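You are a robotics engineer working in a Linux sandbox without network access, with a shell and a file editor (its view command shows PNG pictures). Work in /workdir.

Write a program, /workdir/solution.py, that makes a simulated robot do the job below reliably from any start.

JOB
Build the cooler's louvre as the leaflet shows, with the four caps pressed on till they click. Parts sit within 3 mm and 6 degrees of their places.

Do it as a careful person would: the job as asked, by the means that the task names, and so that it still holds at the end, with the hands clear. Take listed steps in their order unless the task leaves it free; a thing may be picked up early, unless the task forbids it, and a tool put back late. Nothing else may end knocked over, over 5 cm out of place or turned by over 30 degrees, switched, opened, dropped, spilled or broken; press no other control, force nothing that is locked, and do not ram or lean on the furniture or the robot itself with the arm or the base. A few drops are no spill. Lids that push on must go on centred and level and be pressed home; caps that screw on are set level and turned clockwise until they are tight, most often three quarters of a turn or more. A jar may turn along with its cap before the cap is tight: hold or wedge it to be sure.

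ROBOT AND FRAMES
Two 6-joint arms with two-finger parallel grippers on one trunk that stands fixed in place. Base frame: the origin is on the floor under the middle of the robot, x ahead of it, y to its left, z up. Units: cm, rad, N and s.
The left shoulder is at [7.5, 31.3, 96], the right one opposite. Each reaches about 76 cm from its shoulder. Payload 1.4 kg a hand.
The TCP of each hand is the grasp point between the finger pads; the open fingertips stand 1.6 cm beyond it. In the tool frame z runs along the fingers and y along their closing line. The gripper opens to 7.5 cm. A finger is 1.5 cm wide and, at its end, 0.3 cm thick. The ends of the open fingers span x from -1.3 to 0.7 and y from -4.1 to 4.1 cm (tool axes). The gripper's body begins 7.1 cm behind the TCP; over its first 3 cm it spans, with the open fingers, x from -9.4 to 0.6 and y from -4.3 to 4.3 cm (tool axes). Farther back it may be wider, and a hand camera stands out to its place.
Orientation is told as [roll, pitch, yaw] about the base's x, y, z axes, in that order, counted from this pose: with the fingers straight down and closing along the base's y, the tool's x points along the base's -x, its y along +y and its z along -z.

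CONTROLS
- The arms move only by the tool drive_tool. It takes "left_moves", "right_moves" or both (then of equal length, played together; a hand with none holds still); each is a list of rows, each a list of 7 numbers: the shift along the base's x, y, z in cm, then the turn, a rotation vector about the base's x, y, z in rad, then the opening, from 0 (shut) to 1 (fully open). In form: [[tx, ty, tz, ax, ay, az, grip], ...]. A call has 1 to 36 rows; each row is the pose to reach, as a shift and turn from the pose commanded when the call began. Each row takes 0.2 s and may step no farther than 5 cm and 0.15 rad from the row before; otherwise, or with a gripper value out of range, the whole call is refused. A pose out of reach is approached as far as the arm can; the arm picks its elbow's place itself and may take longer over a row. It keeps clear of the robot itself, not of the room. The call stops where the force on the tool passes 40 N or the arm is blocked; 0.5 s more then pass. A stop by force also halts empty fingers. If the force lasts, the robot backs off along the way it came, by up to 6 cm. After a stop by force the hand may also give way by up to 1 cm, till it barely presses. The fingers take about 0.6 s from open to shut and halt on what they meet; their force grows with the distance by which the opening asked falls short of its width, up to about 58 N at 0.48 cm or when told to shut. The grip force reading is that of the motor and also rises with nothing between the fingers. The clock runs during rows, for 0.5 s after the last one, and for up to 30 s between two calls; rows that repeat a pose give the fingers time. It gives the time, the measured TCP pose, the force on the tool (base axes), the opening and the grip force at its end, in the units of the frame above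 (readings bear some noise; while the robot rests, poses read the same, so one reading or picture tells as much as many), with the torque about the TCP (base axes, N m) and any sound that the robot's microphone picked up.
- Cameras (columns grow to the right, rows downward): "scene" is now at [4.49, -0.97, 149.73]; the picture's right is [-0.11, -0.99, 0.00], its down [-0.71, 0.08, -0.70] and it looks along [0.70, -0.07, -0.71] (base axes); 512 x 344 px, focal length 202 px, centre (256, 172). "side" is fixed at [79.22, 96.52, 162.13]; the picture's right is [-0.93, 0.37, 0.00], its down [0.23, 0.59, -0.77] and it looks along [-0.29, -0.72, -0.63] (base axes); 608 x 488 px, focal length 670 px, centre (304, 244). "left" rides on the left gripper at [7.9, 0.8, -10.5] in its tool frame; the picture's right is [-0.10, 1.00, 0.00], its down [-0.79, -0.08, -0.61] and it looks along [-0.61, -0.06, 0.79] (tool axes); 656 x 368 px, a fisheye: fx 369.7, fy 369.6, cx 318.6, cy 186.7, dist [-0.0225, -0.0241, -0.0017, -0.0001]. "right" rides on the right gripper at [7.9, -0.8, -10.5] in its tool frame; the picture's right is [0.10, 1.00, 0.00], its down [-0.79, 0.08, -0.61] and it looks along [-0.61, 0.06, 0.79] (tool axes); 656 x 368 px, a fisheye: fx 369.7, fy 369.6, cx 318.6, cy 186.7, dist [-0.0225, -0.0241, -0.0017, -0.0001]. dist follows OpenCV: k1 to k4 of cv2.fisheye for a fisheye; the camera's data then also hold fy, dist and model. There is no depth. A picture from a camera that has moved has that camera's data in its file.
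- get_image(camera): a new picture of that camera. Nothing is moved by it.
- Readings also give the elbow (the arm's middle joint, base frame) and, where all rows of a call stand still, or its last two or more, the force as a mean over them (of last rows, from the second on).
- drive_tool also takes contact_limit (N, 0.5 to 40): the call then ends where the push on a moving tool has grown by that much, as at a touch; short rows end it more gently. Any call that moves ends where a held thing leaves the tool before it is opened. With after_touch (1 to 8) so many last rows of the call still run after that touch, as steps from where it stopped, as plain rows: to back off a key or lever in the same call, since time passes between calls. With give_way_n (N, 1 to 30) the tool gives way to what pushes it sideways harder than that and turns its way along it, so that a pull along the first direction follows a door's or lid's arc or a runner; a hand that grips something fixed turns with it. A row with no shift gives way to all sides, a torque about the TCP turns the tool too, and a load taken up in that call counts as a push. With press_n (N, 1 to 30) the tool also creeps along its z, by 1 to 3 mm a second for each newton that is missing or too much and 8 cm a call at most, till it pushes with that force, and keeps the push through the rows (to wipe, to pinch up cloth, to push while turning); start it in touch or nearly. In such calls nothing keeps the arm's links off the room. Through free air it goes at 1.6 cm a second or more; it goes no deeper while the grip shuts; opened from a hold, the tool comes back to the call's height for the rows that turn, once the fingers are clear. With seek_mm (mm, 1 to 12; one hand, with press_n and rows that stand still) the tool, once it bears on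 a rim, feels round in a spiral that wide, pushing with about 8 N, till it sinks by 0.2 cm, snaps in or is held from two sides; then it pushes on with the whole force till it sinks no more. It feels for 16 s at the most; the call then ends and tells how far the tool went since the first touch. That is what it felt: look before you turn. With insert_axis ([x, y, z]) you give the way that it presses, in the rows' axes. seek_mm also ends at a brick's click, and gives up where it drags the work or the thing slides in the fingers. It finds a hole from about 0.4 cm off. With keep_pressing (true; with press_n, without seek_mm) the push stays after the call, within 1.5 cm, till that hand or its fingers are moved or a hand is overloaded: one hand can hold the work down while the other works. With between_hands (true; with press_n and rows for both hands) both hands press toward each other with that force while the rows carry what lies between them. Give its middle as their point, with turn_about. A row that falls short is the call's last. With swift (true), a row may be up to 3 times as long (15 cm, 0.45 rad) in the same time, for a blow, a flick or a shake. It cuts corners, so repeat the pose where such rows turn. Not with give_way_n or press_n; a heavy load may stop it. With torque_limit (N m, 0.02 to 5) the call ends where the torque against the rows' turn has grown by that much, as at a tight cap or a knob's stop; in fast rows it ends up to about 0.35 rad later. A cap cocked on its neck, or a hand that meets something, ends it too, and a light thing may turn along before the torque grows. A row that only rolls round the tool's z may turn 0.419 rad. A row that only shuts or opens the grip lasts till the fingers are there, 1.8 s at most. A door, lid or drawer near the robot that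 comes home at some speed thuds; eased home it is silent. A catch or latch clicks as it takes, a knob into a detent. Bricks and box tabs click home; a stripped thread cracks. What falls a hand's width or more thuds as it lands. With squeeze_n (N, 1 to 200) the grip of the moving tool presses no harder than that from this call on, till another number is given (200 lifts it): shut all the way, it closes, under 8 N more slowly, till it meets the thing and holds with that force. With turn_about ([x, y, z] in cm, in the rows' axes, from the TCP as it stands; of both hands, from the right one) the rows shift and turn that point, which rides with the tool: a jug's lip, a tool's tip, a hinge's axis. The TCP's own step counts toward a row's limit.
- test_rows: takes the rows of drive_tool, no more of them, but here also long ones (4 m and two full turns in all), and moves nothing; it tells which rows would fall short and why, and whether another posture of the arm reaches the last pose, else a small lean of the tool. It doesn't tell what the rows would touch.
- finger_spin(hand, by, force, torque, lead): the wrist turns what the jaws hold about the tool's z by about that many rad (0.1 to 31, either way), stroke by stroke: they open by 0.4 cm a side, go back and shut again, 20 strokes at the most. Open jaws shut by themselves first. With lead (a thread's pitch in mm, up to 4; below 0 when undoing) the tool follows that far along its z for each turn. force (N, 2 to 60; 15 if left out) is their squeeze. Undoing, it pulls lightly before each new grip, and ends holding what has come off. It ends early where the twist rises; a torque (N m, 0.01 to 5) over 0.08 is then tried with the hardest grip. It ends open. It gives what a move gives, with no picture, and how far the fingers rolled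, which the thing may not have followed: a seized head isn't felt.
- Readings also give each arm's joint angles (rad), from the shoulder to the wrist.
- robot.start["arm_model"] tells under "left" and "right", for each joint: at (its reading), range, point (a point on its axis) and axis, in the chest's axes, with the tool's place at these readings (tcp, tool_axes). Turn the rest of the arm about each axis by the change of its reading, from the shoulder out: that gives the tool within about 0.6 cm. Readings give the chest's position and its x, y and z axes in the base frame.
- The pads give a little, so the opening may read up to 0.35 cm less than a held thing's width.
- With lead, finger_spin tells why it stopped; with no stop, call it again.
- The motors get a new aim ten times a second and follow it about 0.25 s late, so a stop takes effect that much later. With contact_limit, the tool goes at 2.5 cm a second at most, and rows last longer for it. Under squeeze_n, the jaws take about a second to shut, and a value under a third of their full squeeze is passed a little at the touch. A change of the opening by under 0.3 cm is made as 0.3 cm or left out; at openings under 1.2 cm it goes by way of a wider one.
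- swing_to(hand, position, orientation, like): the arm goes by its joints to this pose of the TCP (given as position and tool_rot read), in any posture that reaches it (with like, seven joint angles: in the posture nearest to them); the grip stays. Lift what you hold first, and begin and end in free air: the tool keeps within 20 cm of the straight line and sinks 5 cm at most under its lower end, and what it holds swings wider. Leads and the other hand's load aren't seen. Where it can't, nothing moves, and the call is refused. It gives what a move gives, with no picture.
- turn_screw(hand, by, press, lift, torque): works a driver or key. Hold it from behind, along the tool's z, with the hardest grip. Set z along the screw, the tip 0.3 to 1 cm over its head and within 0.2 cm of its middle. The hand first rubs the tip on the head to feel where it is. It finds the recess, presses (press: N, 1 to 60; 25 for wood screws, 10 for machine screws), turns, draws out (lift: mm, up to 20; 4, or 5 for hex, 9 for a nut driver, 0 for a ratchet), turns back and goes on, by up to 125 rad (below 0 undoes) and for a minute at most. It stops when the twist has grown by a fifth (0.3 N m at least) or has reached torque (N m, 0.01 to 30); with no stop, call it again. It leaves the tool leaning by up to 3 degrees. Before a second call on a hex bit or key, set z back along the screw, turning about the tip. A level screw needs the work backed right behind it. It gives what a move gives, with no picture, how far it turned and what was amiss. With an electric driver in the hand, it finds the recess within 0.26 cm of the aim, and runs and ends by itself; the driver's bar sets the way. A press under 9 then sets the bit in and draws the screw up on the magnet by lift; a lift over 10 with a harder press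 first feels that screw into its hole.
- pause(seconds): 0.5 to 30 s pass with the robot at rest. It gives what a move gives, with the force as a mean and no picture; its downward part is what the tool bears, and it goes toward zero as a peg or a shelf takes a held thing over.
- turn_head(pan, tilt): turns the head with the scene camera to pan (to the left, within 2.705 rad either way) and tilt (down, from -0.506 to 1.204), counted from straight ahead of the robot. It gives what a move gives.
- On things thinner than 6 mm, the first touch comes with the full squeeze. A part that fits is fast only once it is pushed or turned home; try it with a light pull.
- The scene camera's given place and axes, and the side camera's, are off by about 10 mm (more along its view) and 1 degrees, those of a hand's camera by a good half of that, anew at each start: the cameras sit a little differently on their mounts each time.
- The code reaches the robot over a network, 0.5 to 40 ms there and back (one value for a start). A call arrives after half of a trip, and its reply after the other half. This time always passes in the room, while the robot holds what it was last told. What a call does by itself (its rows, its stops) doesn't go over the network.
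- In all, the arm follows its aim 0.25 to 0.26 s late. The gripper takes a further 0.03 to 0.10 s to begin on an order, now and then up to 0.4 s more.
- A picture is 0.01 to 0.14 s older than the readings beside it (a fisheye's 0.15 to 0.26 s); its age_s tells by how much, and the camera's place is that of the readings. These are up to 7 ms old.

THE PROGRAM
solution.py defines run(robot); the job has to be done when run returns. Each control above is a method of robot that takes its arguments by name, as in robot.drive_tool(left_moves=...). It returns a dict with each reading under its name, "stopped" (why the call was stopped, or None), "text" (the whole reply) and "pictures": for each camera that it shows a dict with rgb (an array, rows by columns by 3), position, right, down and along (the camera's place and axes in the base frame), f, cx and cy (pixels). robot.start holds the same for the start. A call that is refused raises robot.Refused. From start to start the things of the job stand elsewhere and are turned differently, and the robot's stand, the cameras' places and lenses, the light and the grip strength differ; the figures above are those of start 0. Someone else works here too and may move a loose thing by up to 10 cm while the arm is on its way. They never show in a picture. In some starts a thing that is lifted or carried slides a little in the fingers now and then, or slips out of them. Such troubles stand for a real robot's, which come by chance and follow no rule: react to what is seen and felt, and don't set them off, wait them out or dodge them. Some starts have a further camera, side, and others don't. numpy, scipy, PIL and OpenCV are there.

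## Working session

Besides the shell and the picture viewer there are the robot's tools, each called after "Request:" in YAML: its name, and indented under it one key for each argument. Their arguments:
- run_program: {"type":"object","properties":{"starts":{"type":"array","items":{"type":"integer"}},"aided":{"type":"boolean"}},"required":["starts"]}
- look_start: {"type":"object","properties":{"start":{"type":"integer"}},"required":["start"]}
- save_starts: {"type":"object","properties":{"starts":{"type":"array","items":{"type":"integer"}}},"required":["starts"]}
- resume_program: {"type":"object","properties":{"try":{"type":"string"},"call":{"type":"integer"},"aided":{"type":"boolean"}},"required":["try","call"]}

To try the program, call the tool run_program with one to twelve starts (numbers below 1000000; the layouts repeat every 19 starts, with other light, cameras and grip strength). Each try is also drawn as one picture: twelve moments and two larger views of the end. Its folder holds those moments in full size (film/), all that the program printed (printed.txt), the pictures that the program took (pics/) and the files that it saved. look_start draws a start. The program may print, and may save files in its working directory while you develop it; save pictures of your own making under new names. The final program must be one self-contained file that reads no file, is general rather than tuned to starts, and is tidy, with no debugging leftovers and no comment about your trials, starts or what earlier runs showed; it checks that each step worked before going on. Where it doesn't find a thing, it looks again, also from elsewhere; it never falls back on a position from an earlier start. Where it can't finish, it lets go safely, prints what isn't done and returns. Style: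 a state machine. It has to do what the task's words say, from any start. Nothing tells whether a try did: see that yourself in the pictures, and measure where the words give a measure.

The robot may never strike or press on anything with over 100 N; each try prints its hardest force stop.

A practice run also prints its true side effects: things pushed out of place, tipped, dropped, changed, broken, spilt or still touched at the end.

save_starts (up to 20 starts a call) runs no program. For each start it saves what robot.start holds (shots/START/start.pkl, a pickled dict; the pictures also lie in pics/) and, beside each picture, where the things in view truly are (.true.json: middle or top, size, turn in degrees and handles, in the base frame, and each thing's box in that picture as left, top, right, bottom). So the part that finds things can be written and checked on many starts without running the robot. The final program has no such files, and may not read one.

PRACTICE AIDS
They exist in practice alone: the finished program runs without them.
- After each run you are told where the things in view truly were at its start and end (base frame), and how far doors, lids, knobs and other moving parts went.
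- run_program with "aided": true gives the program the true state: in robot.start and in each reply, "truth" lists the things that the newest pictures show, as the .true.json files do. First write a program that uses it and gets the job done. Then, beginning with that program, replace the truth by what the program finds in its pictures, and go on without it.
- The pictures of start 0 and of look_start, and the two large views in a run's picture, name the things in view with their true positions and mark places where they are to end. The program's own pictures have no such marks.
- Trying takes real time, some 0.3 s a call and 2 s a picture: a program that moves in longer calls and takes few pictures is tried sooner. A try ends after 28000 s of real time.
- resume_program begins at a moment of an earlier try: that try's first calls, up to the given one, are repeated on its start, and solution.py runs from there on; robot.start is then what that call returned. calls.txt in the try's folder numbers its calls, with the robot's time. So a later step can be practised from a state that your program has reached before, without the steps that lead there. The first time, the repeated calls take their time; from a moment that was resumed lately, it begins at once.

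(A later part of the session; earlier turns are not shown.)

```bash
cd /workdir; cat src/i_find.py src/j_plan.py
```

```text
# ---------------------------------------------------------------- finding things on the table

CELL = 0.4
MAP_X, MAP_Y = np.arange(22, 88, CELL), np.arange(-80, 76, CELL)
ROUGH = np.array([0.8, 0.8, 0.25, 0.01, 0.01, 0.04])


def top_view(views, colour, height):
    """The pictures' likeness to a colour, laid on a level plane, and which cells they show."""
    cells = grid(MAP_X, MAP_Y, [height]).reshape(len(MAP_X), len(MAP_Y), 3)
    total, weight = np.zeros((2,) + cells.shape[:2], np.float32)
    for view in views:
        seen = apply(inv(view.camera), cells)
        pixels = view.picture.project(seen)
        shown = (view.free(pixels) & (seen[..., 2] > 1)) * (30 / np.linalg.norm(seen, axis=-1)) ** 3
        total += shown * view.picture.sample(view.picture.likeness(colour), pixels)
        weight += shown
    return total / np.maximum(weight, 1e-6), np.float32(weight > 0.03)


def on_map(image, points):
    cells = np.round((points[..., :2] - [MAP_X[0], MAP_Y[0]]) / CELL).astype(int)
    i, j = np.moveaxis(np.clip(cells, 0, np.array(image.shape) - 1), -1, 0)
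    return image[i, j]


def mean_under(image, kernel):
    return cv2.filter2D(image, -1, np.float32(kernel / np.abs(kernel).sum()), borderType=cv2.BORDER_CONSTANT)


def peaks(score, size, step, count, least):
    """The best places and turns by score(u, v), a map for a window whose cells lie at (u, v)."""
    steps, yaws = span(size, CELL), np.arange(0, np.pi, step)
    scores = [score(*(grid(steps, steps) @ turn(EZ * yaw)[:2, :2]).T.reshape(2, len(steps), -1)) for yaw in yaws]
    best, which = np.max(scores, 0), np.argmax(scores, 0)
    tops = np.argwhere((best == ndimage.maximum_filter(best, 7)) & (best > least))
    return [(np.array([MAP_X[i], MAP_Y[j]]), yaws[which[i, j]]) for i, j in tops[np.argsort(-best[tuple(tops.T)])[:count]]]


def patches(views, colour, height, half, count, wall=99.0, rim=(1.0, 2.4), step=3 * DEG, within=1):
    """The likeliest places and turns of a rectangle (half sizes) that stands out from a rim around it."""
    likeness, shown = top_view(views, colour, height)

    def score(u, v):
        out = np.maximum(np.abs(u) - half[0], np.abs(v) - half[1])
        apart = np.maximum(out, -out - wall)
        inner, outer = (mean_under(likeness * shown, mask) * (1 + slack) / (mean_under(shown, mask) + slack)
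                        for mask, slack in ((1.0 * (apart <= 0), 0.5), (1.0 * (apart > rim[0]) * (apart < rim[1]), 0.05)))
        return (inner - outer) * within

    return peaks(score, np.hypot(*half) + rim[1], step, count, 0.15)


class Bench:
    """Maps of the table top: how far each cell lies within its edge, and how high the leaflet stands there."""

    def __init__(self, world, views):
        def largest(mask):
            labels = ndimage.label(mask)[0]
            return labels == np.argmax(np.bincount(labels.ravel(), minlength=2)[1:]) + 1

        def rounded(mask, operation, size):
            disc = cv2.getStructuringElement(cv2.MORPH_ELLIPSE, (int(size / CELL) | 1,) * 2)
            return cv2.morphologyEx(np.uint8(mask), operation, disc) > 0

        wood, white = (np.prod(top_view(views, colour, world.table), 0) for colour in ("wood", "white"))
        cells = grid(MAP_X, MAP_Y, [world.table]).reshape(len(MAP_X), len(MAP_Y), 3)
        along, across, _ = np.moveaxis(apply(inv(world.frame.T), cells), -1, 0)
        behind = (across * np.sign(world.frame.T[0, 1]) > 10) & (np.abs(along) < 45)
        card = largest(rounded(rounded(white > 0.5, cv2.MORPH_CLOSE, 3) & behind, cv2.MORPH_OPEN, 5))
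        card = rounded(card, cv2.MORPH_CLOSE, 15)
        self.leaflet = (ndimage.distance_transform_edt(~card) - ndimage.distance_transform_edt(card)) * CELL
        jig = (np.abs(along) < 16) & (np.abs(across) < 11)
        top = rounded(rounded(wood > 0.4, cv2.MORPH_OPEN, 1.5) | jig | card, cv2.MORPH_CLOSE, 7)
        self.inside = ndimage.distance_transform_edt(largest(ndimage.binary_fill_holes(top))) * CELL

    def off_leaflet(self, points, table):
        """About the distance of points from the leaflet, which leans away from its foot."""
        return on_map(self.leaflet, points) + 0.3 * (points[..., 2] - table)


def best_views(world, views, kind, T, count):
    """The views that show most of a thing there, and largest."""
    def worth(view):
        seen = apply(inv(view.camera) @ T, kind.skin)
        free = view.free(view.picture.project(seen)) & (seen[:, 2] > 1)
        for thing in world.things:
            if thing.kind.shape and thing.kind is not kind and free.any():
                free[free] = ~Sight(view.picture, thing.kind.shape, inv(view.camera) @ thing.T).hides(seen[free])
        return free.mean() ** 2 / np.linalg.norm(seen.mean(0))

    worths = np.array([worth(view) for view in views])
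    return [views[n] for n in np.argsort(-worths)[:count] if worths[n] > 0.3 * worths.max()]


def match(view, kind, members, guess, sigma, tries):
    """Fits a rigid group of things of one kind to a picture; gives the fit and the group's pose."""
    hidden = view.gripper()

    def scene(x):
        T = inv(view.camera) @ guess @ nudge(x)
        return [Sight(view.picture, kind.shape, T @ member) for member in members] + hidden

    fit = Fit(scene, 2 * sigma, home_in(scene, np.zeros(6), sigma, tries), reaches=(8, 6, 5, 4, 3, 2, 2, 1.5))
    return fit, guess @ nudge(fit.x)


def find_frame(world, views):
    """Looks for the frame in one hand's pictures, and sets that arm's model by it."""
    height = world.table if world.frame else TABLE_GUESS
    sigma = np.array([1.2, 1.2, 1.0, 0.04, 0.04, 0.04])
    for place, yaw in patches(views, "grey", height + 2.5, (13.4, 8.6), 6, wall=2.6, rim=(1.2, 3.0)):
        guess = level([*place, height + BOARD], yaw)
        for view in best_views(world, views, FRAME, guess, 2):
            fit, T = match(view, FRAME, [np.eye(4)], guess, sigma, 20000)
            if fit.count[0] < 300 or fit.quality < 0.58:
                continue
            if world.frame is None:
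                world.frame = Thing(FRAME, level(T[:3, 3], wrap(yaw_of(T) + np.pi / 2, np.pi) - np.pi / 2))
                world.things.append(world.frame)
            if T[:3, 0] @ world.frame.T[:3, 0] < 0:
                T = T @ HALF_TURN
            view.hand.model.learn(view.hand.side, view.joints, world.frame.T @ inv(T) @ view.tool, np.zeros((6, 6)))
            return True
    return False


def anchor(world, views):
    """Sets each picture's place by the frame where it shows, else by the arm's model."""
    for view in views:
        view.tool = view.hand.pose_at(view.joints)
        seen = Observation(world, [view], {})
        seen.adopt()
        view.tool = seen.tool(view)


def find_vanes(world, views, slots):
    """The pose of the stand, which holds vanes at those of its slots; None if it is not seen."""
    members = [pose([SLOTS[k], 0, 0]) for k in slots]
    middle, half = SLOTS[slots].mean(), np.ptp(SLOTS[slots]) / 2 + 1.4
    white = np.prod(top_view(views, "cream", world.table + 3.2), 0)

    def stripes(u, v):
        window = (np.abs(u) < half) * (np.abs(v) < 6.6)
        waves = (mean_under(white, window * f(2 * np.pi * u / 2.8)) for f in (np.cos, np.sin))
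        return np.hypot(*waves) * (world.bench.leaflet > 3)

    def fitted(view, guess, scale):
        fit, T = match(view, VANE, members, guess, scale * np.array([1.0, 0.8, 0.25, 0.01, 0.01, 0.05]), int(3000 * scale))
        return fit.match.sum() / len(slots) * (fit.count.sum() > 80 * len(slots)), T

    for place, yaw in peaks(stripes, np.hypot(half, 6.6), 3 * DEG, 5, 0.02):
        guess = world.resting(VANE, place, yaw) @ pose([-middle, 0, 0])
        for view in best_views(world, views, STAND, guess, 2):
            quality, T = fitted(view, guess, 1.0)
            while quality > 0.35:
                beside = max((fitted(view, T @ pose([s * 2.8, 0, 0]), 0.15) for s in SIDES), key=lambda found: found[0])
                if beside[0] <= quality:
                    break
                quality, T = beside
            if quality > 0.55:
                return world.resting(STAND, T[:3, 3], yaw_of(T))
    return None


def find_loose(world, views, kind, count, near=None):
    """Up to count things of a kind that stand on the table and are not yet known, the nearest to `near` first."""
    within = (world.bench.inside > 0.8) & (world.bench.leaflet > -0.5)
    if kind is CAP:
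        places = [p for view in views for p in patches([view], "black", world.table + 0.8, (0.7, 0.7), 12, step=4, within=within)]
    else:
        places = patches(views, kind.colour, world.table + kind.foot + 1.0, (kind.hull[-1, 0], 0.9), count + 4, within=within)
    found, tried = {}, []
    for place, yaw in places:
        thing = Thing(kind, world.resting(kind, place, yaw))
        if any(np.linalg.norm(place - p) < 0.8 for p in tried) or not plausible(world, thing, list(found)):
            continue
        tried.append(place)
        chosen = best_views(world, views, kind, thing.T, 3 if kind is CAP else 2)
        if len(chosen) < (2 if kind is CAP else 1):
            continue
        seen = Observation(world, chosen, {thing: ROUGH}, anchored=False, wide=0.4)
        T = seen.pose(thing)
        thing.T = world.resting(kind, T[:3, 3], yaw_of(T))
        if seen.shows(thing) and plausible(world, thing, list(found)):
            found[thing] = seen.seen(thing)[0]
            thing.note = (round(found[thing], 2), len(chosen), round(seen.colour(thing), 2), round(seen.colour(thing, 1.8), 2))  #D
    return sorted(found, key=lambda t: -found[t] if near is None else np.linalg.norm(t.T[:2, 3] - near[:2]))[:count]


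def plausible(world, thing, others):
    """Whether a thing would be within the arms' range and in nothing else."""
    middle = thing.kind.hull.mean(0)
    if min(np.linalg.norm(thing.T[:2, 3] - base[:2]) for base in BASES.values()) > 80:
        return False
    spine = apply(thing.T, middle * np.array([[1, 1, 1], [1, 1, 1.8]]))
    return all(other.kind.distance(apply(inv(other.T), spine)).min() > 0.45
               for other in world.things + others if other.kind is not REST)


# ---------------------------------------------------------------- keeping clear

def finger_points():
    depths = np.r_[np.arange(1.6, -2.6, -0.5), -3.5, -4.7, -6.0]
    backs, thicks = (np.interp(-depths, -FINGER[:, 0], FINGER[:, k]) for k in (1, 2))
    return np.vstack([grid(np.linspace(back, FRONT, int((FRONT - back) / 0.7) + 2), [0, thick], [z])
                      for z, back, thick in zip(depths, backs, thicks)])


FINGER_POINTS = finger_points()
BODY_BALLS = np.vstack([grid(np.linspace(-8.4, -0.3, 5), np.linspace(-3.8, 3.8, 5), [-7.8, -9.3], [1.0]),
                        grid([-4.4], [0], [-12, -15, -18], [4.0]),
                        [(2.0, 0, -12.0, 1.5), (4.8, 0, -12.0, 1.5)], grid([8.2], [-0.8, 0.8], [-11.0], [1.9])])
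FAR = 4.0                               # distances beyond this are all alike


def hand_balls(width, load=()):
    """Balls (middle and radius, in the tool's axes) that make up a hand with the points of its load."""
    points = [(FINGER_POINTS + EY * width / 2) * [1, s, 1] for s in SIDES] + [np.reshape(load, (-1, 3))]
    return np.vstack([BODY_BALLS, np.pad(np.vstack(points), ((0, 0), (0, 1)))])


def load_points(hand):
    return apply(hand.load.grip, hand.load.kind.skin) if hand.load else ()


def clearance(world, tools, balls, skip=()):
    """For each pose of the tool, the least distance from its balls to the table and what stands on it."""
    points, radii = apply(tools, balls[:, :3]), balls[:, 3]
    apart = np.minimum(points[..., 2] - world.table, world.bench.off_leaflet(points, world.table))
    for thing in world.things:
        if not thing.hand and thing not in skip:
            local, hull = apply(inv(thing.T), points), thing.kind.hull
            near = np.maximum(hull[0] - local, local - hull[-1]).max(-1) - radii < FAR
            if near.any():
                apart[near] = np.minimum(apart[near], thing.kind.distance(local[near]))
    return np.minimum((apart - radii).min(-1), FAR)


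def arm_balls(hand, joints, width):
    """Middles and radii of balls along a whole arm, for each row of joints."""
    balls = hand_balls(width, load_points(hand))
    balls = np.vstack([balls[:len(BODY_BALLS)], balls[len(BODY_BALLS)::5]])
    bones = hand.model.bones(hand.side, joints)
    along = np.concatenate([np.linspace(bones[:, k], bones[:, k + 1], n, axis=1) for k, n in enumerate((5, 7, 3))], 1)
    return np.concatenate([along, apply(hand.pose_at(joints), balls[:, :3])], 1), np.r_[np.full(15, 4.5), balls[:, 3]]


def arms_apart(hand, joints, width, other, other_joints):
    """For each row of joints, the distance to the other arm in any of its postures."""
    points, radii = arm_balls(hand, joints, width)
    others, other_radii = arm_balls(other, np.atleast_2d(other_joints), other.width)
    gaps = cdist(points.reshape(-1, 3), others.reshape(-1, 3)) - np.tile(other_radii, len(others))
    return (gaps.min(1).reshape(len(joints), -1) - radii).min(1)


def route(world, hand, T, width):
    """Joint stations by which a hand gets to T with the most room, and by how much that room falls short."""
    def raised(T, rise, back):
        inward = unit((BASES[hand.side] - T[:3, 3]) * [1, 1, 0])
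        return np.clip(hand.joints_for(shifted(T, rise * EZ + back * inward))[0], LOWEST + [0, 0, 0.3, 0.1, 0.1, 0.1], HIGHEST - 0.1)

    other, balls = world.other(hand), hand_balls(width, load_points(hand))
    start, goal = hand.T, hand.joints_for(T)[0]
    detours = [[]] + [[raised(end, rise, back) for end in ends]
                      for rise, back in ((4, 0), (8, 1), (13, 3), (8, 10), (16, 12)) for ends in ([T], [start], [start, T])]
    best = -np.inf, []
    for via in detours:
        stations = np.array([hand.joints, *via, goal])
        joints = np.vstack([np.linspace(a, b, int(np.abs(b - a) @ [22, 22, 14, 9, 9, 6]) + 2) for a, b in zip(stations, stations[1:])])
        tools = hand.pose_at(joints)
        room = np.minimum(clearance(world, tools, balls), arms_apart(hand, joints, width, other, other.joints) - 3.5)
        wanted = [room[k] - 0.3 + 0.25 * np.linalg.norm(tools[:, :3, 3] - tools[k, :3, 3], axis=1) for k in (0, -1)]
        spare = (room - np.minimum(np.minimum(*wanted), 2.5)).min()
        if spare > best[0] + 0.05:
            best = spare, via
        if spare >= 0:
            break
    return best[1], -best[0]


# ---------------------------------------------------------------- grips

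class Grip:
    """A way to hold a thing: the tool's pose in its axes, the width held, and the opening on the way there."""

    def __init__(self, centre, bite, yaw, lean, tilt, width, opening, cost):
        rot = about(1, -tilt * DEG) @ DOWN
        lowest = (np.array([(FRONT, 0, 1.6), (-0.6, 0, 1.6), (-1.3, 0, 1.3)]) @ rot[2]).min()
        place = 0.1 * rot[:, 0]
        place += rot[:, 2] * (-bite - lowest - place[2]) / rot[2, 2]
        self.T = pose(centre, about(2, yaw * DEG) @ about(0, lean * DEG)) @ pose(place, rot)
        self.width, self.opening, self.cost, self.lean = width, opening, cost, lean


def turns(count):
    return np.array([level((0, 0, 0), 2 * np.pi * k / count) for k in range(count)])


class Handling:
    """How a kind of thing is held and set in.

    alike: the turns that leave it the same; above: how high over a grip the fingertips are free of it;
    entry: how high over its seat it is free; marks: its points that have to meet the seat."""

    def __init__(self, grips, alike, above, entry, marks, tolerance, squeeze=30):
        self.grips, self.alike, self.above, self.entry = grips, alike, above, entry
        self.squeeze, self.lift = squeeze, 4.0
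        self.marks, self.tolerance = np.array(marks, float), tolerance


HANDLING = {
    VANE: Handling([Grip((0, -back, 2.4), 0.9, 90, 0, tilt, 0.3, 2.0, abs(tilt - 25) / 25 + abs(back - 2.6) / 2)
                    for back in (2.6, 3.6) for tilt in range(5, 51, 5)],
                   turns(2), 2.6, 2.7, [(0, s * 6.6, 0) for s in SIDES], 0.06),
    LINK_BAR: Handling([Grip((0, 0, 3.3), 0.95, 90, 0, tilt, 1.9, 3.6, abs(tilt - 25) / 25) for tilt in range(5, 51, 5)],
                       turns(2), 2.4, 1.1, [(s * 9.8, 0, 0) for s in SIDES], 0.04),
    STRIP: Handling([Grip((x, 0, 0.6), 0.35, 0, 0, tilt, 1.4, 3.0, abs(tilt) / 40 + abs(x) / 4)
                     for x in span(5, 2.5) for tilt in range(-30, 31, 10)] +
                    [Grip((x, 0, 0.5), 0.55, 0, lean, tilt, 1.72, 2.8, 1.0 + abs(tilt) / 40 + abs(x) / 4)
                     for x in span(5, 2.5) for lean in (35, -35) for tilt in range(-30, 31, 10)],
                    turns(2), 2.0, 2.5, [(s * POST, 0, 0) for s in SIDES], 0.04),
    CAP: Handling([Grip((0, 0, 1.0), 0.65, 0, 0, tilt, 1.6, 3.4, abs(tilt - 20) / 25) for tilt in range(0, 51, 5)],
                  turns(36), 1.8, 1.5, [(0, 0, 0)], 0.035)}


class Move:
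    """A hand carries a thing with a grip; taken and put are the turns of the thing that suit the arm."""

    def __init__(self, cost, hand, thing, grip, taken, goal):
        self.cost, self.hand, self.thing, self.grip, self.taken, self.goal = cost, hand, thing, grip, taken, goal


def stances(world, hand, thing, T, opening=None, rise=0.0):
    """For each grip of a thing that stood at T: its cost (inf where it can't be had) and the thing's best turn."""
    handling = HANDLING[thing.kind]
    tools = T @ handling.alike[None] @ np.array([grip.T for grip in handling.grips])[:, None]
    joints, room = hand.joints_for(tools)
    room = np.minimum(room, hand.joints_for(shifted(tools, 5 * EZ))[1] + 0.3)
    costs = np.where(room > 0.4, 2 * ramp(room, 3.0, 0.4) ** 2 + 0.3 * (joints[..., 4:] ** 2).sum(-1), np.inf)
    for n, grip in enumerate(handling.grips):
        able = np.isfinite(costs[n])
        if able.any():
            balls = hand_balls(grip.opening if opening is None else grip.width + opening)
            heights = (rise + np.array([0, 1.5]))[:, None, None] * EZ
            free = clearance(world, shifted(np.array([tools[n, able]] * 2), heights), balls, [thing]).min(0)
            costs[n, able] += np.where(free > 0.15, 2 * ramp(free, 1.0, 0.15) ** 2, np.inf)
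    return costs.min(1), handling.alike[costs.argmin(1)]


def best_move(world, thing, start, goal, rise=0.0):
    """The best way for one hand to carry a thing from start to goal; None if there is none."""
    grips, moves = HANDLING[thing.kind].grips, []
    for hand in world.hands:
        taking, taken = stances(world, hand, thing, start)
        if np.isfinite(taking).any():
            putting, put = stances(world, hand, thing, goal, 0.9, rise)
            costs = taking + putting + [grip.cost for grip in grips]
            n = np.argmin(costs)
            if np.isfinite(costs[n]):
                moves.append(Move(costs[n], hand, thing, grips[n], taken[n], goal @ put[n]))
    return min(moves, key=lambda move: move.cost, default=None)


# ---------------------------------------------------------------- where to watch from

WATCH_TURNS = np.array([about(2, yaw * DEG) @ about(1, -tilt * DEG) @ about(2, roll * DEG) @ DOWN
                        for yaw, tilt, roll in grid(span(120, 15), np.arange(0, 71, 10), span(90, 30))])
WATCH_BEARING = unit(np.array([-0.42, 0.0, 1.0]))       # in the tool's axes, between the picture's edge and the fingers


def watching_pose(world, hand, points, worker=None, work=None):
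    """A pose from which a hand's camera sees the points well: across the worker's line of sight,
    and clear of the worker, whose tool will be at the poses `work`."""
    middle, other = points.mean(0), world.other(hand)
    busy = worker.joints_for(work)[0] if worker else other.joints
    tools = np.vstack([poses(middle - WATCH_TURNS @ (hand.mount[:3, 3] + distance * WATCH_BEARING), WATCH_TURNS)
                       for distance in (21, 25, 30, 36, 45)] + [hand.T[None]])
    joints, room = hand.joints_for(tools)
    eyes = apply(tools, hand.mount[None, :3, 3])[:, 0]
    lines, distances = unit(middle - eyes), np.linalg.norm(middle - eyes, axis=1)
    worth = ramp(-lines[:, 2], 0.15, 0.5) / distances * np.exp(-0.15 * (joints[:, 4:] ** 2).sum(1)) * (room > 1.0)
    hiding = [(thing.kind.shape, thing.T) for thing in world.things if thing.kind is FRAME]
    if worker:
        across = unit(np.cross(middle - apply(work[0], worker.mount[:3, 3]), EZ))
        worth *= 0.1 + (lines @ across) ** 2 + 0.3 * lines[:, 2] ** 2
        hiding += [(shape, work[0] @ pose(EY * s * worker.width / 2)) for s, shape in zip(SIDES, FINGER_SHAPES)]
        hiding += [(CARRIAGE_SHAPE, work[0]), (BODY_SHAPE, work[0])]
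    worth[-1] *= 1.25
    best, found, balls = 0.0, None, hand_balls(FULL)
    for n in np.argsort(-worth)[:400]:
        if worth[n] <= best:
            break
        seen = apply(inv(tools[n] @ hand.mount), points)
        free = hand.first_view.free(hand.first_view.picture.project(seen)) & (seen[:, 2] > 1)
        for shape, T in hiding:
            free &= ~shape.hides(apply(inv(T), eyes[n]), apply(inv(T), points), 0.0)
        if worth[n] * free.mean() ** 2 > best and clearance(world, tools[n:n + 1], balls)[0] > 3 \
                and arms_apart(hand, joints[n:n + 1], FULL, other, busy)[0] > 8:
            best, found = worth[n] * free.mean() ** 2, tools[n]
    return found
```

```bash
cd /workdir; cat src/k_skills.py src/l_job.py dev/x6.py dev/rec.py dev/x4.py
```

```text
# ---------------------------------------------------------------- skills

# Places to look from: heading (positive toward the other arm), radius, height, outward tilt.
LOOKOUTS = [(-20, 42, 102, 25), (-5, 27, 99, 0), (15, 44, 102, 27), (28, 34, 103, 12)]
MORE_LOOKOUTS = [(45, 30, 99, 0), (28, 51, 94, 24), (-5, 50, 95, 20), (-40, 34, 103, 12)]
PARKING = (-25, 27, 99, 0)


class Trouble(Exception):
    """A step did not work."""


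class Lost(Trouble):
    """A thing is not where it was thought to be."""


def lookout(hand, heading, radius, height, tilt):
    rot = about(2, heading * DEG * (1 if hand.side == "right" else -1))
    return pose(BASES[hand.side] * [1, 1, 0] + rot @ [radius, 0, height], rot @ about(1, -tilt * DEG) @ DOWN)


def travel(world, hand, T, opening=None):
    """Takes a hand to T round what is in its way; the other arm makes room if need be."""
    via, other = [], world.other(hand)
    if hand.joints_for(T)[1] < -1.5:
        raise Trouble(f"the {hand.side} hand can't reach its place")
    if world.bench:
        width = hand.width if hand.load else max(hand.width, opening or 0)
        via, short = route(world, hand, T, width)
        near = arms_apart(hand, hand.joints_for(T)[0][None], width, other, other.joints)[0] < 6
        if (near or short > 0.5) and not other.load and not other.parked:
            park(world, other)
            via, short = route(world, hand, T, width)
        if short > 0.3: note("route short", hand.side, short)  #D
    if np.linalg.norm(change(hand.T, T)[:3]) > 12:
        hand.residual = np.eye(4)
    hand.parked = False
    return hand.settle(T, via, opening)


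def park(world, hand):
    if not hand.parked:
        hand.parked = True
        hand.settle(lookout(hand, *PARKING), route(world, hand, lookout(hand, *PARKING), hand.width)[0])
        hand.residual = np.eye(4)


def look(world, hands, loose, wide=1.0):
    seen = Observation(world, [hand.view() for hand in hands], loose, wide=wide)
    note_look(seen)  #D
    return seen


def watch(world, hand, kind, T, worker=None, work=None):
    """Takes a hand to where it sees a thing at T well; False if there is no such place."""
    place = watching_pose(world, hand, apply(T, kind.sight_points), worker, work)
    if place is not None and np.abs(change(hand.T, place)).max() > 1e-6:
        travel(world, hand, place, FULL)
    return place is not None


def take(world, move):
    """Grips a thing where it is seen to be, and lifts it."""
    hand, thing, grip, handling = move.hand, move.thing, move.grip, HANDLING[move.thing.kind]

    def grasp(rise):
        return shifted(thing.T @ grip.T, rise * EZ)

    thing.T = thing.T @ move.taken
    travel(world, hand, grasp(handling.above + 2.5), grip.opening)
    for attempt in range(5):
        before = thing.T
        seen = look(world, [hand], {thing: ON_TABLE})
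        if not seen.shows(thing):
            raise Lost(f"the {thing.kind.name} is not where it was")
        seen.adopt()
        for other in world.things:
            if other is not thing and thing.place is not None and thing.place in (other, other.place):
                other.T = shifted(other.T, (thing.T - before)[:3, 3] * [1, 1, 0])
        miss = change(hand.T, grasp(handling.above))
        note("take", hand.side, thing.kind.name, miss)  #D
        if np.abs(miss[:2]).max() < 0.15 and np.abs(miss[2]) < 0.4 and np.abs(miss[3:]).max() < 0.025:
            break
        hand.home(grasp(handling.above), np.zeros((1, 3)), 0.08, 1.0)
    hand.slide(grasp(0))
    note("down", change(hand.T, grasp(0)), hand.force)  #D
    hand.grip(0.0, squeeze_n=handling.squeeze)
    note("shut", hand.width, hand.reply[hand.side + "_grip_force"], change(hand.T, grasp(0)))  #D
    held = grip.width - min(0.45, 0.7 * grip.width) < hand.width < grip.width + 0.3
    if held:
        thing.T = shifted(thing.T, hand.T[:3, 1] * (hand.T[:3, 1] @ change(grasp(0), hand.T)[:3]))
        thing.held_by(hand)
        thing.place = None
    else:
        hand.grip(grip.opening)
    hand.slide(shifted(hand.T, (handling.lift if held else handling.above + 2) * EZ), 0.8)
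    if not held:
        raise Trouble(f"the fingers missed the {thing.kind.name}")


def behold(world, hands, thing):
    """Finds how a held thing sits in the fingers, and where."""
    for scale in (1, 4):
        seen = look(world, hands, {thing: IN_HAND * scale}, wide=scale ** 0.3)
        if seen.shows(thing):
            seen.adopt()
            return seen
    raise Lost(f"the {thing.kind.name} does not show in the fingers")


def misses(thing, T):
    marks = HANDLING[thing.kind].marks
    return apply(thing.T, marks) - apply(T, marks)


def line_up(world, hands, thing, T, drop):
    """Brings a held thing to T, from `drop` cm above, by looking and correcting."""
    handling = HANDLING[thing.kind]
    for attempt in range(4):
        thing.hand.home(T @ inv(thing.grip), apply(thing.grip, handling.marks), handling.tolerance, drop)
        behold(world, hands, thing)
        miss = np.abs(misses(thing, T)).max(0)
        note("line", thing.kind.name, step_of(inv(T) @ thing.T), thing.hand.force)  #D
        if miss[:2].max() < handling.tolerance * (1.5 + attempt / 3) and miss[2] < 0.25:
            return


def lower(thing, T):
    """Lowers a held thing to T in short steps; False as soon as it is held up."""
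    height = thing.T[2, 3] - T[2, 3]
    while height > 0:
        height = max(0.0, height - 0.95)
        thing.hand.slide(shifted(T, height * EZ) @ inv(thing.grip), 0.25)
        note("lower", height, step_of(inv(T) @ thing.T), thing.hand.force)  #D
        if misses(thing, T)[:, 2].max() > height + 0.4:
            return False
    return True


def bring(world, move):
    """Carries a held thing over its goal, with the other hand watching; gives the hands that see it."""
    hand, thing, handling = move.hand, move.thing, HANDLING[move.thing.kind]
    work = np.array([shifted(move.goal, rise * EZ) @ inv(thing.grip) for rise in (handling.entry, 0, 4.2, 7)])
    watcher = world.other(hand)
    hands = [hand, watcher] if watch(world, watcher, thing.kind, shifted(move.goal, handling.entry * EZ), hand, work) else [hand]
    travel(world, hand, work[2])
    behold(world, hands, thing)
    return hands


def let_go(world, move):
    hand, thing = move.hand, move.thing
    thing.held_by(None)
    hand.grip(move.grip.width + 1.2)
    hand.slide(shifted(hand.T, (HANDLING[thing.kind].above + 2.5) * EZ), 0.8)


# ---------------------------------------------------------------- the job

WANTED = {VANE: 8, STRIP: 2, LINK_BAR: 1, CAP: 4}


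def tour(world, places):
    """Pictures from these places of both hands."""
    views = []
    for hand in world.hands:
        for place in places:
            travel(world, hand, lookout(hand, *place), 0.0)
            views.append(hand.view())
        travel(world, hand, lookout(hand, *PARKING))
        hand.parked = True
    return views


def take_stock(world, views):
    """Adds the things that the pictures show and that are still missing."""
    if not world.all(STAND):
        T = find_vanes(world, views, list(range(8)))
        if T is not None:
            stand = Thing(STAND, T)
            world.things += [stand] + [Thing(VANE, T @ pose([x, 0, VANE.foot]), stand) for x in SLOTS]
    for kind in (STRIP, LINK_BAR, CAP):
        missing = WANTED[kind] - len(world.all(kind))
        world.things += find_loose(world, views, kind, missing) if missing else []
    strips = world.all(STRIP)
    if len(strips) == 2 and not world.all(REST):
        world.things.append(Thing(REST, world.resting(REST, (strips[0].T + strips[1].T)[:3, 3] / 2, yaw_of(strips[0].T))))
    return all(len(world.all(kind)) == count for kind, count in WANTED.items())


def survey(world):
    views = tour(world, LOOKOUTS)
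    for hand in world.hands:
        own = [view for view in views if view.hand is hand]
        hand.calibrate([hand.first_view] + own[:2])
        for view in own:
            view.tool = hand.pose_at(view.joints)
        find_frame(world, own)
    anchor(world, views)
    anchor(world, views)
    world.bench = Bench(world, views)
    if not take_stock(world, views):
        more = tour(world, MORE_LOOKOUTS)
        anchor(world, more)
        take_stock(world, views + more)
    note("found", [len(world.all(kind)) for kind in WANTED])  #D


def put(W,m,release=0.0,tries=4):
    v=m.thing; H=HANDLING[v.kind]; hands=bring(W,m)
    for k in range(tries):
        line_up(W,hands,v,shifted(m.goal,H.entry*EZ),{VANE:1.5,LINK_BAR:2.0}.get(v.kind,1.0))
        if lower(v,shifted(m.goal,release*EZ)): break
        behold(W,hands,v); note('HELD UP',step_of(inv(m.goal)@v.T))
    behold(W,hands,v); note('in',step_of(inv(m.goal)@v.T),m.hand.force)
    return hands
def leave(W,m,hands):
    v=m.thing
    let_go(W,m); seen=look(W,hands,{v:IN_HAND*[1,1,3,1,1,1]}); seen.adopt(); note('LEFT',v.kind.name,step_of(inv(m.goal)@v.T),seen.shows(v))
def plan(W,kind,goal,rise=0):
    ms=[best_move(W,v,v.T,goal,rise) for v in W.all(kind) if v.place!='done']
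    ms=[m for m in ms if m]
    if not ms: note('NO PLAN',kind.name); return None
    m=min(ms,key=lambda m:m.cost); note('MOVE',kind.name,m.hand.side,m.cost,'lean',m.grip.lean,m.grip.T[:3,2:].T.ravel()); return m
def run(robot):
    W=World(robot); survey(W); F=W.frame.T
    for y in (RAIL,-RAIL):
        m=plan(W,STRIP,F@pose([0,y,3.9]),1.0)
        if m: take(W,m); leave(W,m,put(W,m,1.0 if m.grip.lean else 0.6)); m.thing.place='done'
    for x,y in ((POST,-RAIL),(POST,RAIL),(-POST,-RAIL)):
        m=plan(W,CAP,F@pose([x,y,4.9]))
        if m:
            take(W,m); hands=put(W,m,0.6); m.thing.place='done'
            for f in range(5):
                m.hand.press(5); note('press',5*f+5,step_of(inv(m.goal)@m.thing.T),m.hand.force,m.hand.reply['text'].split('\n')[-1][:80])
            behold(W,hands,m.thing); note('pressed',step_of(inv(m.goal)@m.thing.T))
            m.hand.slide(m.hand.T,1.0); leave(W,m,hands)
    for h in W.hands: park(W,h)
# ======== development harness
import pickle as _pk, time as _time, traceback as _tb, os as _os
np.set_printoptions(precision=2, suppress=True, linewidth=200)
_LOG = []; _NOTES = []; _N = [0]
def note(*a):
    _NOTES.append(f'[{len(_LOG)-1}] '+' '.join(f'{x:.2f}' if isinstance(x,(float,np.floating)) else str(x) for x in a))
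def note_look(seen):
    F=seen.world.frame
    note('  look',*[f"{v.hand.side[0]}:F{seen.seen(F,[v])[0]:.2f}/{seen.seen(F,[v])[1]}"+''.join(f" t{seen.seen(t,[v])[0]:.2f}/{seen.seen(t,[v])[1]}" for t in seen.loose) for v in seen.views],*[f'c{seen.colour(t):.2f}' for t in seen.loose],'x',seen.x.reshape(-1,6)[:,:3].ravel())
    ims=[]
    for v in seen.views:
        im=cv2.resize((255*(v.picture.rgb[...,::-1]/255)**.7).astype(np.uint8),None,fx=2,fy=2,interpolation=cv2.INTER_CUBIC)
        for x in seen.fit.sights:
            if x.used and x.picture is v.picture:
                for u in x.pixels(x.outline(seen.fit.sights,900)[0]):
                    a,b=np.round(u*2+.5).astype(int); im[b:b+1,a:a+2]=(0,255,0) if x.key[1] is F else (0,0,255)
        ims.append(im[::-1,::-1])
    cv2.imwrite(f'look{len(_LOG)-1:04d}.jpg',np.vstack(ims),[cv2.IMWRITE_JPEG_QUALITY,85])
def _strip(r): return {k: (v if k != 'pictures' else {c: {a: b for a, b in p.items() if a != 'rgb'} for c, p in v.items()}) for k, v in r.items()}
class _Rec:
    def __init__(s, robot):
        s._r, s.start, s.Refused = robot, robot.start, robot.Refused
        _LOG.append(('start', {}, _strip(robot.start)))
    def __getattr__(s, name):
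        def f(**kw):
            try: r = getattr(s._r, name)(**kw)
            except s.Refused as e:
                _LOG.append((name, kw, {'refused': str(e)})); raise
            _LOG.append((name, kw, _strip(r)))
            for k in r:
                if 'sound' in k and r[k]: note('SOUND',r[k])
            return r
        return f
_run = run
def run(robot):
    t0=_time.process_time()
    try: _run(_Rec(robot))
    except Exception: print(_tb.format_exc()[-700:]); note(_tb.format_exc())
    finally:
        note('cpu',_time.process_time()-t0)
        _pk.dump(_LOG, open('log.pkl', 'wb')); open('notes.txt','w').write('\n'.join(_NOTES)+'\n')
def run(robot):
    W=World(robot); survey(W)
    vanes=sorted(W.all(VANE),key=lambda t:t.T[1,3])
    for k,v in zip((3,2,0),vanes):
        m=best_move(W,v,v.T,W.frame.T@pose([SLOTS[k],0,.75])); note('MOVE',m.hand.side,m.cost)
        take(W,m); hands=bring(W,m); H=HANDLING[VANE]
        line_up(W,hands,v,shifted(m.goal,H.entry*EZ),H.tolerance)
        m.hand.slide(shifted(m.goal,-.1*EZ)@inv(v.grip)); behold(W,hands,v); note('in',step_of(inv(m.goal)@v.T),m.hand.force)
        let_go(W,m); seen=look(W,hands,{v:IN_HAND}); seen.adopt(); note('left',step_of(inv(m.goal)@v.T))
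    for h in W.hands: park(W,h)
```

View /workdir/start0/pics/000_side.png

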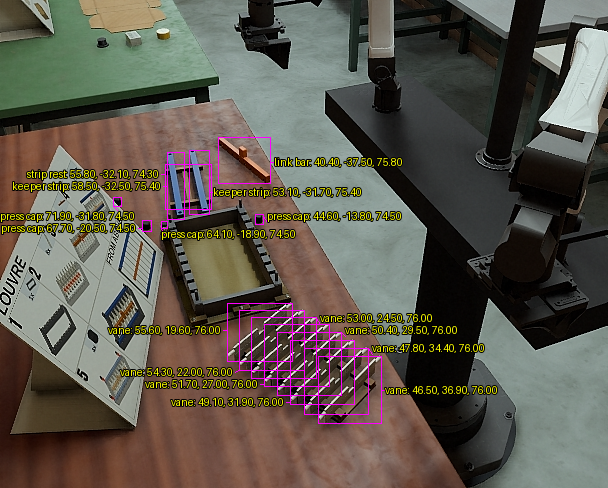

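View /workdir/start0/pics/000_scene.png

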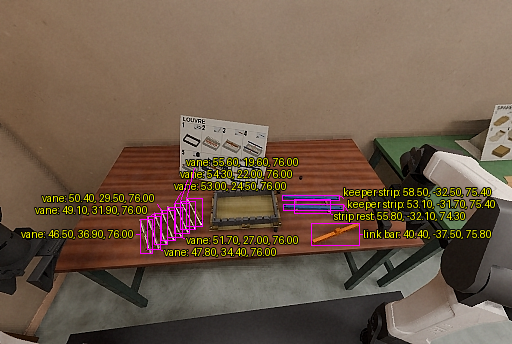

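```bash
cd /workdir; grep -v "^\[[0-9]*\]   look" runs/013_start4/notes.txt | cut -c1-170 | head -120
```

```text
[18] found [8, 2, 1, 4]
[18] MOVE keeper strip right 5.42 lean -35 [ 0.34 -0.54 -0.77 -0.54  0.68  1.47]
[20] take right keeper strip [ 0.23  0.05 -2.41 -0.01 -0.   -0.01]
[21] home 1 [0.08 0.05 0.09]
[22] take right keeper strip [ 0.08 -0.08  0.03  0.   -0.01 -0.  ]
[23] down [-0.03 -0.03  0.12  0.01 -0.   -0.  ] [-1.3 -0.4  0.9]
[24] shut 1.61 26.30 [-0.1   0.04  0.07  0.01  0.   -0.  ]
[37] home 8 [0.01 0.05 0.15]
[39] line keeper strip [ 0.   -0.03 -0.21 -0.01 -0.    0.  ] [0.1 0.8 0.3]
[46] home 7 [0.06 0.01 0.16]
[48] line keeper strip [ 0.06  0.01 -0.17 -0.    0.    0.  ] [-1.2  0.4 -0.7]
[49] lower 0.38 [ 0.07 -0.03  0.25 -0.    0.    0.  ] [-0.2 -0.6 -0.6]
[50] lower 0.00 [-0.02 -0.05  0.05 -0.    0.    0.  ] [2.4 1.9 0.1]
[52] in [0.12 0.02 1.15 0.   0.01 0.  ] [2.4 1.9 0.1]
[56] LEFT keeper strip [ 0.13 -0.12 -0.02 -0.04 -0.    0.  ] True
[56] MOVE keeper strip right 2.36 lean 0 [ 0.34  0.   -0.94 -0.61  0.    1.99]
[59] take right keeper strip [-0.28  0.38 -2.4  -0.    0.01  0.  ]
[61] home 2 [0.04 0.01 0.05]
[62] take right keeper strip [-0.05  0.11 -0.19 -0.    0.01 -0.  ]
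[63] down [ 0.1   0.02  0.06 -0.   -0.   -0.  ] [-0.1  0.1  0.6]
[64] shut 1.30 30.30 [ 0.09  0.06  0.05  0.   -0.   -0.  ]
[76] home 6 [0.04 0.05 0.17]
[78] line keeper strip [-0.1  -0.17 -0.19  0.01 -0.01  0.01] [ 0.3  0.4 -0.9]
[82] home 4 [0.02 0.   0.09]
[84] line keeper strip [ 0.17 -0.03 -0.08  0.    0.    0.  ] [-1.2 -1.6  0.3]
[87] home 3 [0.03 0.03 0.07]
[89] line keeper strip [-0.01 -0.05  0.03  0.    0.    0.  ] [-0.3  0.   0.6]
[90] lower 0.98 [ 0.44 -0.41  1.29 -0.01 -0.02  0.  ] [0.8 0.5 1.3]
[92] HELD UP [ 0.45 -0.42  1.87  0.   -0.03  0.  ]
[97] home 5 [0.05 0.04 0.13]
[99] line keeper strip [ 0.08 -0.05  0.12 -0.01  0.01  0.  ] [-0.3 -1.  -0.3]
[104] home 5 [0.04 0.01 0.08]
[106] line keeper strip [ 0.12 -0.05 -0.03  0.01  0.01  0.  ] [-0.8 -0.3 -0.4]
[108] home 2 [0.02 0.02 0.1 ]
[110] line keeper strip [-0.19  0.14  0.04 -0.    0.01 -0.  ] [-0.3 -1.1 -1.3]
[118] home 8 [0.07 0.11 0.23]
[120] line keeper strip [ 0.1  -0.03  0.16 -0.   -0.01  0.  ] [-0.3  0.8  0. ]
[121] lower 1.11 [ 0.24 -0.12  1.48 -0.   -0.01  0.  ] [1.4 1.1 0.7]
[123] HELD UP [ 0.23 -0.13  1.93 -0.   -0.02  0.  ]
[131] home 8 [0.06 0.14 0.09]
[133] line keeper strip [ 0.18 -0.14 -0.01  0.    0.01 -0.  ] [ 0.3 -0.3 -0.7]
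[140] home 7 [0.03 0.02 0.07]
[142] line keeper strip [ 0.22 -0.12 -0.06 -0.07  0.   -0.01] [ 0.1 -0.1 -0.1]
[147] home 5 [0.02 0.05 0.05]
[149] line keeper strip [-0.14  0.14  0.23  0.05  0.01 -0.  ] [ 0.  -0.5  0.9]
[152] home 3 [0.01 0.04 0.07]
[154] line keeper strip [ 0.02 -0.05  0.05  0.01 -0.    0.  ] [ 0.  -0.3  0. ]
[155] lower 1.00 [ 0.12 -0.15  1.47 -0.   -0.   -0.  ] [0.4 1.4 2.9]
[157] HELD UP [ 0.21 -0.2   1.92 -0.   -0.02  0.  ]
[159] home 2 [0.03 0.03 0.11]
[161] line keeper strip [ 0.16 -0.11  0.11 -0.    0.01  0.  ] [ 0.1 -0.8 -0.1]
[163] home 2 [0.01 0.02 0.07]
[165] line keeper strip [-0.01 -0.03 -0.03  0.   -0.01  0.  ] [-1.  -0.5 -0.2]
[166] lower 0.92 [ 0.11 -0.03  1.3  -0.   -0.    0.01] [ 0.8 -0.3  3.4]
[168] HELD UP [ 0.01  0.04  1.82 -0.02 -0.01  0.01]
[170] in [-0.01  0.04  1.81 -0.02 -0.01  0.01] [ 0.8 -0.3  3.4]
[174] LEFT keeper strip [ 0.01 -0.08 -0.05 -0.01 -0.    0.  ] False
[174] MOVE cap right 1.47 lean 0 [ 0.34  0.   -0.94 -0.5   0.    2.09]
[176] Traceback (most recent call last):
  File "solution.py", line 1654, in run
    try: _run(_Rec(robot))
         ~~~~^^^^^^^^^^^^^
  File "solution.py", line 1611, in run
    take(W,m); hands=put(W,m,0.6); m.thing.place='done'
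    ~~~~^^^^^
  File "solution.py", line 1452, in take
    raise Lost(f"the {thing.kind.name} is not where it was")
<run_path>.Lost: the cap is not where it was

[176] cpu 32.90
```

```bash
cd /workdir; cat dev/t15.py dev/t14.py dev/off.py dev/core.py dev/data.py; ls runs/013_start4 | head -30; ls shots | head -30; cat shots/0/pics/*side*.true.json | head -80
```

```text
from core import *
L=pickle.load(open(f'../runs/{sys.argv[1]}/log.pkl','rb')); side=sys.argv[2]
aim=toolpose(L[0][2],side)
np.set_printoptions(precision=1,suppress=True,linewidth=200,sign=' ')
for n,(name,kw,r) in enumerate(L):
    if name=='drive_tool' and side+'_moves' in kw:
        rows=[changed(aim,np.array(m[:6])) for m in kw[side+'_moves']]; aim=rows[-1]; read=toolpose(r,side)
        if int(sys.argv[3])<=n<=int(sys.argv[4]):
            qa,qr=inverse(side,aim)[0],inverse(side,read)[0]
            print(n,len(rows),'aim',np.round(aim[:3,3],2).tolist(),'d(mm)',10*change(aim,read)[:3],'dq(mrad)',1000*(qr-qa),'q',np.round(qa,2).tolist())
        if r['stopped'] or 'out of reach' in r['text']:
            aim=read
            if int(sys.argv[3])<=n<=int(sys.argv[4]): print('   ',[l for l in r['text'].split('\n') if 'reach' in l])
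from off import *
import time
def truth_world(s):
    W,V,G,tr=get(s); W.bench=Bench(W,V); B=inv(G)
    for h in W.hands: h.first_view=[v for v in V if v.hand is h][0]; h.residual=np.eye(4)
    def P(t): return B@level([*t['centre'][:2],t['foot_top_z'][0]],t['yaw']*DEG)
    for kind,name in((VANE,'vane'),(STRIP,'keeper strip'),(LINK_BAR,'link bar'),(CAP,'press cap'),(REST,'strip rest')):
        W.things+=[Thing(kind,P(t)) for t in tr.get(name,[])]
    v=W.all(VANE); W.things.append(Thing(STAND,W.resting(STAND,np.mean([x.T[:3,3] for x in v],0),yaw_of(v[0].T))))
    return W
if __name__=='__main__':
  for a in sys.argv[1:]:
    s=int(a); W=truth_world(s); F=W.frame.T; t0=time.time()
    def d(m): return '  -  ' if m is None else f'{m.hand.side[0]}{m.cost:4.1f}'
    v=W.all(VANE); v.sort(key=lambda x:x.T[1,3])
    print(s,'vane',*[d(best_move(W,v[0],v[0].T,F@pose([x,0,.75]))) for x in SLOTS[[0,2,4,7]]],'|',d(best_move(W,v[-1],v[-1].T,F@pose([SLOTS[0],0,.75]))),
      'link',*[d(best_move(W,l,l.T,F@pose([0,0,1.75]))) for l in W.all(LINK_BAR)],
      'strip',*[d(best_move(W,l,l.T,F@pose([0,y,3.9]),1.0)) for l in W.all(STRIP) for y in (-RAIL,RAIL)],
      'cap',*[''.join((lambda m:'-' if m is None else m.hand.side[0])(best_move(W,l,l.T,F@pose([x,y,4.9]))) for x in (-POST,POST) for y in (-RAIL,RAIL)) for l in W.all(CAP)],round(time.time()-t0),flush=True)
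"""offline stand-ins"""
from core import *
class FakeRobot:
    def __init__(s,start): s.start=start
def survey_world(s):
    st=pickle.load(open(f'/workdir/shots/{s}/start.pkl','rb')); W=World(FakeRobot(st)); H=dict(zip(('left','right'),W.hands)); views=[]
    for d in load(survey(s)):
        h=H[d['side']]; h.take(d['read']); views.append(View(h,d['pic']))
    for h in W.hands: h.take(st)
    return W,views
def show(obs,s=1.5,**k):
    ims=[]
    for v in obs.views:
        ims.append(draw(v.picture,[x.pixels(x.outline(obs.fit.sights,1500)[0]) for x in obs.fit.sights if x.used and x.picture is v.picture],s=s,**k))
    return ims
def run_world(run,upto=None):
    L=calls(run); W=World(FakeRobot(L[0][2])); H=dict(zip(('left','right'),W.hands)); views=[]
    for name,kw,r in L[1:upto]:
        if name=='drive_tool':
            for side,h in H.items():
                if side+'_moves' in kw: h.take(r)
        if name=='get_image': views.append(View(H[kw['camera']],r['pictures'][kw['camera']]))
    for h in W.hands: h.take(L[0][2])
    return W,views
def ready(s):
    import os
    f=f'/tmp/r{s}.pkl'
    if os.path.exists(f): return pickle.load(open(f,'rb'))
    if s>18: W,V=run_world(f'../runs/009_start{s}'); V=V[:4]+V[8:12]
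    else: W,V=survey_world(s)
    for h in W.hands: h.calibrate([h.first_view]+[v for v in V if v.hand is h][:2])
    for h in W.hands:
        vs=[v for v in V if v.hand is h]
        for v in vs: v.tool=h.pose_at(v.joints)
        find_frame(W,vs)
    anchor(W,V); anchor(W,V)
    tr=truth(s%19); t=tr['louvre frame'][0]; G=level([*t['centre'][:2],t['foot_top_z'][0]],t['yaw']*DEG)
    if G[:3,0]@W.frame.T[:3,0]<0: G=G@HALF_TURN
    G=G@inv(W.frame.T)
    for v in V: v.picture._responses={}; v.picture._likeness={}
    for h in W.hands: h.first_view=None; h.robot=None; h.reply=None
    W.frame.kind=None; pickle.dump((W,V,G,tr),open(f,'wb'))
    return W,V,G,tr
def get(s):
    W,V,G,tr=ready(s); W.frame.kind=FRAME; return W,V,G,tr
import glob,sys
_src=''.join(open(f).read() for f in sorted(glob.glob('/workdir/src/[a-z]_*.py')))
open('/tmp/all_src.py','w').write(_src)
exec(compile(_src,'/tmp/all_src.py','exec'))
from data import *
from mont import tile
np.set_printoptions(precision=3,suppress=True,linewidth=200)
def campose(p): 
    R=np.array([p['right'],p['down'],p['along']]).T
    u,s,vt=np.linalg.svd(R)
    return pose(p['position'],u@vt)
def toolpose(r,side): return pose(r[side+'_position'],Rotation.from_euler('xyz',r[side+'_tool_rot']).as_matrix()@DOWN)
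def draw(pic,sets,s=2,gamma=0.6,box=None):
    im=cv2.resize((255*(pic.rgb[...,::-1]/255)**gamma).astype(np.uint8),None,fx=s,fy=s,interpolation=cv2.INTER_CUBIC)
    cols=[(0,255,0),(0,0,255),(0,255,255),(255,0,255),(255,255,0),(255,128,0)]
    for k,uv in enumerate(sets):
        for u in uv:
            x,y=np.round((u+0.5)*s-0.5).astype(int)
            if 0<=x<im.shape[1] and 0<=y<im.shape[0]: im[y:y+(s>2)+1,x:x+(s>2)+1]=cols[k%6]
    im=im[::-1,::-1].copy()
    if box: im=im[int(box[1]*s):int(box[3]*s),int(box[0]*s):int(box[2]*s)]
    return im
def note(*a): pass
def note_look(s): pass
import pickle,glob,json,cv2,numpy as np
def load(run):
    L=[e for e in pickle.load(open(f'{run}/log.pkl','rb')) if e[0]=='pic']
    F=[f for f in sorted(glob.glob(f'{run}/pics/*.png')) if not f.split('/')[-1].startswith('000')]
    out=[]
    for e,f in zip(L,F):
        p=dict(e[5]['pictures'][e[1]]); p['rgb']=cv2.imread(f)[...,::-1].copy()
        out.append(dict(side=e[1],pic=p,read=e[6],truth=e[5].get('truth'),file=f,cmd=(e[2],e[3],e[4])))
    return out
def survey(s): return glob.glob(f'/workdir/runs/00[56]_start{s}')[0]
def truth(s):
    th={}
    for f in sorted(glob.glob(f'/workdir/shots/{s}/pics/*.true.json')):
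        for t in json.load(open(f))['things']: th[(t['name'],tuple(t['centre']))]=t
    for e in pickle.load(open(f'{survey(s)}/log.pkl','rb')):
        for t in e[5].get('truth') or []: th[(t['name'],tuple(t['centre']))]=t
    names={}
    for (n,c),t in th.items(): names.setdefault(n,[]).append(t)
    return names
def calls(run):
    """[(name, args, reply)], pictures filled in"""
    L=pickle.load(open(f'{run}/log.pkl','rb'))
    F=[f for f in sorted(glob.glob(f'{run}/pics/*.png')) if not f.split('/')[-1].startswith('000')]
    k=0
    for name,kw,r in L:
        for c,p in r.get('pictures',{}).items():
            f=f'{run}/pics/000_{c}.png' if name=='start' else F[k]
            k+=name!='start'
            p['rgb']=cv2.imread(f)[...,::-1].copy(); p['file']=f
    return L
calls.txt
film
film.png
log.pkl
look0020.jpg
look0022.jpg
look0029.jpg
look0039.jpg
look0048.jpg
look0052.jpg
look0056.jpg
look0059.jpg
look0062.jpg
look0070.jpg
look0078.jpg
look0084.jpg
look0089.jpg
look0092.jpg
look0099.jpg
look0106.jpg
look0110.jpg
look0120.jpg
look0123.jpg
look0133.jpg
look0142.jpg
look0149.jpg
look0154.jpg
look0157.jpg
look0161.jpg
look0165.jpg
0
1
10
11
12
13
14
15
16
17
18
2
3
4
5
6
7
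8
9
{"time_s": 0.0, "things": [{"name": "vane", "centre": [46.5, 36.9, 76.0], "size": [0.5, 16.2, 3.4], "yaw": -62.0, "tilt": 0, "foot_top_z": [74.3, 77.7], "box": [318, 356, 381, 423]}, {"name": "vane", "centre": [47.8, 34.4, 76.0], "size": [0.5, 16.2, 3.4], "yaw": -62.0, "tilt": 0, "foot_top_z": [74.3, 77.7], "box": [304, 348, 368, 414]}, {"name": "vane", "centre": [49.1, 31.9, 76.0], "size": [0.5, 16.2, 3.4], "yaw": -62.0, "tilt": 0, "foot_top_z": [74.3, 77.7], "box": [290, 340, 354, 404]}, {"name": "vane", "centre": [50.4, 29.5, 76.0], "size": [0.5, 16.2, 3.4], "yaw": -62.0, "tilt": 0, "foot_top_z": [74.3, 77.7], "box": [277, 332, 341, 395]}, {"name": "vane", "centre": [51.7, 27.0, 76.0], "size": [0.5, 16.2, 3.4], "yaw": -62.0, "tilt": 0, "foot_top_z": [74.3, 77.7], "box": [264, 324, 329, 386]}, {"name": "vane", "centre": [53.0, 24.5, 76.0], "size": [0.5, 16.2, 3.4], "yaw": -62.0, "tilt": 0, "foot_top_z": [74.3, 77.7], "box": [251, 317, 316, 378]}, {"name": "vane", "centre": [54.3, 22.0, 76.0], "size": [0.5, 16.2, 3.4], "yaw": -62.0, "tilt": 0, "foot_top_z": [74.3, 77.7], "box": [239, 310, 304, 370]}, {"name": "vane", "centre": [55.6, 19.6, 76.0], "size": [0.5, 16.2, 3.4], "yaw": -62.0, "tilt": 0, "foot_top_z": [74.3, 77.7], "box": [227, 303, 292, 361]}, {"name": "link bar", "centre": [40.4, -37.5, 75.8], "size": [21.6, 1.2, 4.2], "yaw": 104.0, "tilt": 0, "foot_top_z": [73.7, 77.9], "box": [218, 137, 270, 183]}, {"name": "keeper strip", "centre": [53.1, -31.7, 75.4], "size": [26.0, 1.4, 1.0], "yaw": -98.0, "tilt": 0, "foot_top_z": [74.9, 75.9], "box": [189, 150, 209, 214]}, {"name": "keeper strip", "centre": [58.5, -32.5, 75.4], "size": [26.0, 1.4, 1.0], "yaw": -98.0, "tilt": 0, "foot_top_z": [74.9, 75.9], "box": [167, 152, 184, 219]}, {"name": "press cap", "centre":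 [71.9, -31.8, 74.5], "size": [1.6, 1.6, 1.6], "yaw": -5.0, "tilt": 0, "foot_top_z": [73.7, 75.3], "box": [113, 197, 121, 206]}, {"name": "press cap", "centre": [44.6, -13.8, 74.5], "size": [1.6, 1.6, 1.6], "yaw": -159.0, "tilt": 0, "foot_top_z": [73.7, 75.3], "box": [255, 214, 263, 224]}, {"name": "press cap", "centre": [67.7, -20.5, 74.5], "size": [1.6, 1.6, 1.6], "yaw": 95.0, "tilt": 0, "foot_top_z": [73.7, 75.3], "box": [142, 220, 151, 231]}, {"name": "press cap", "centre": [64.1, -18.9, 74.5], "size": [1.6, 1.6, 1.6], "yaw": 177.0, "tilt": 0, "foot_top_z": [73.7, 75.3], "box": [161, 221, 167, 228]}, {"name": "strip rest", "centre": [55.8, -32.1, 74.3], "size": [15.0, 9.0, 1.2], "yaw": -98.0, "tilt": 0, "foot_top_z": [73.7, 74.9], "box": [165, 164, 211, 209]}]}
```

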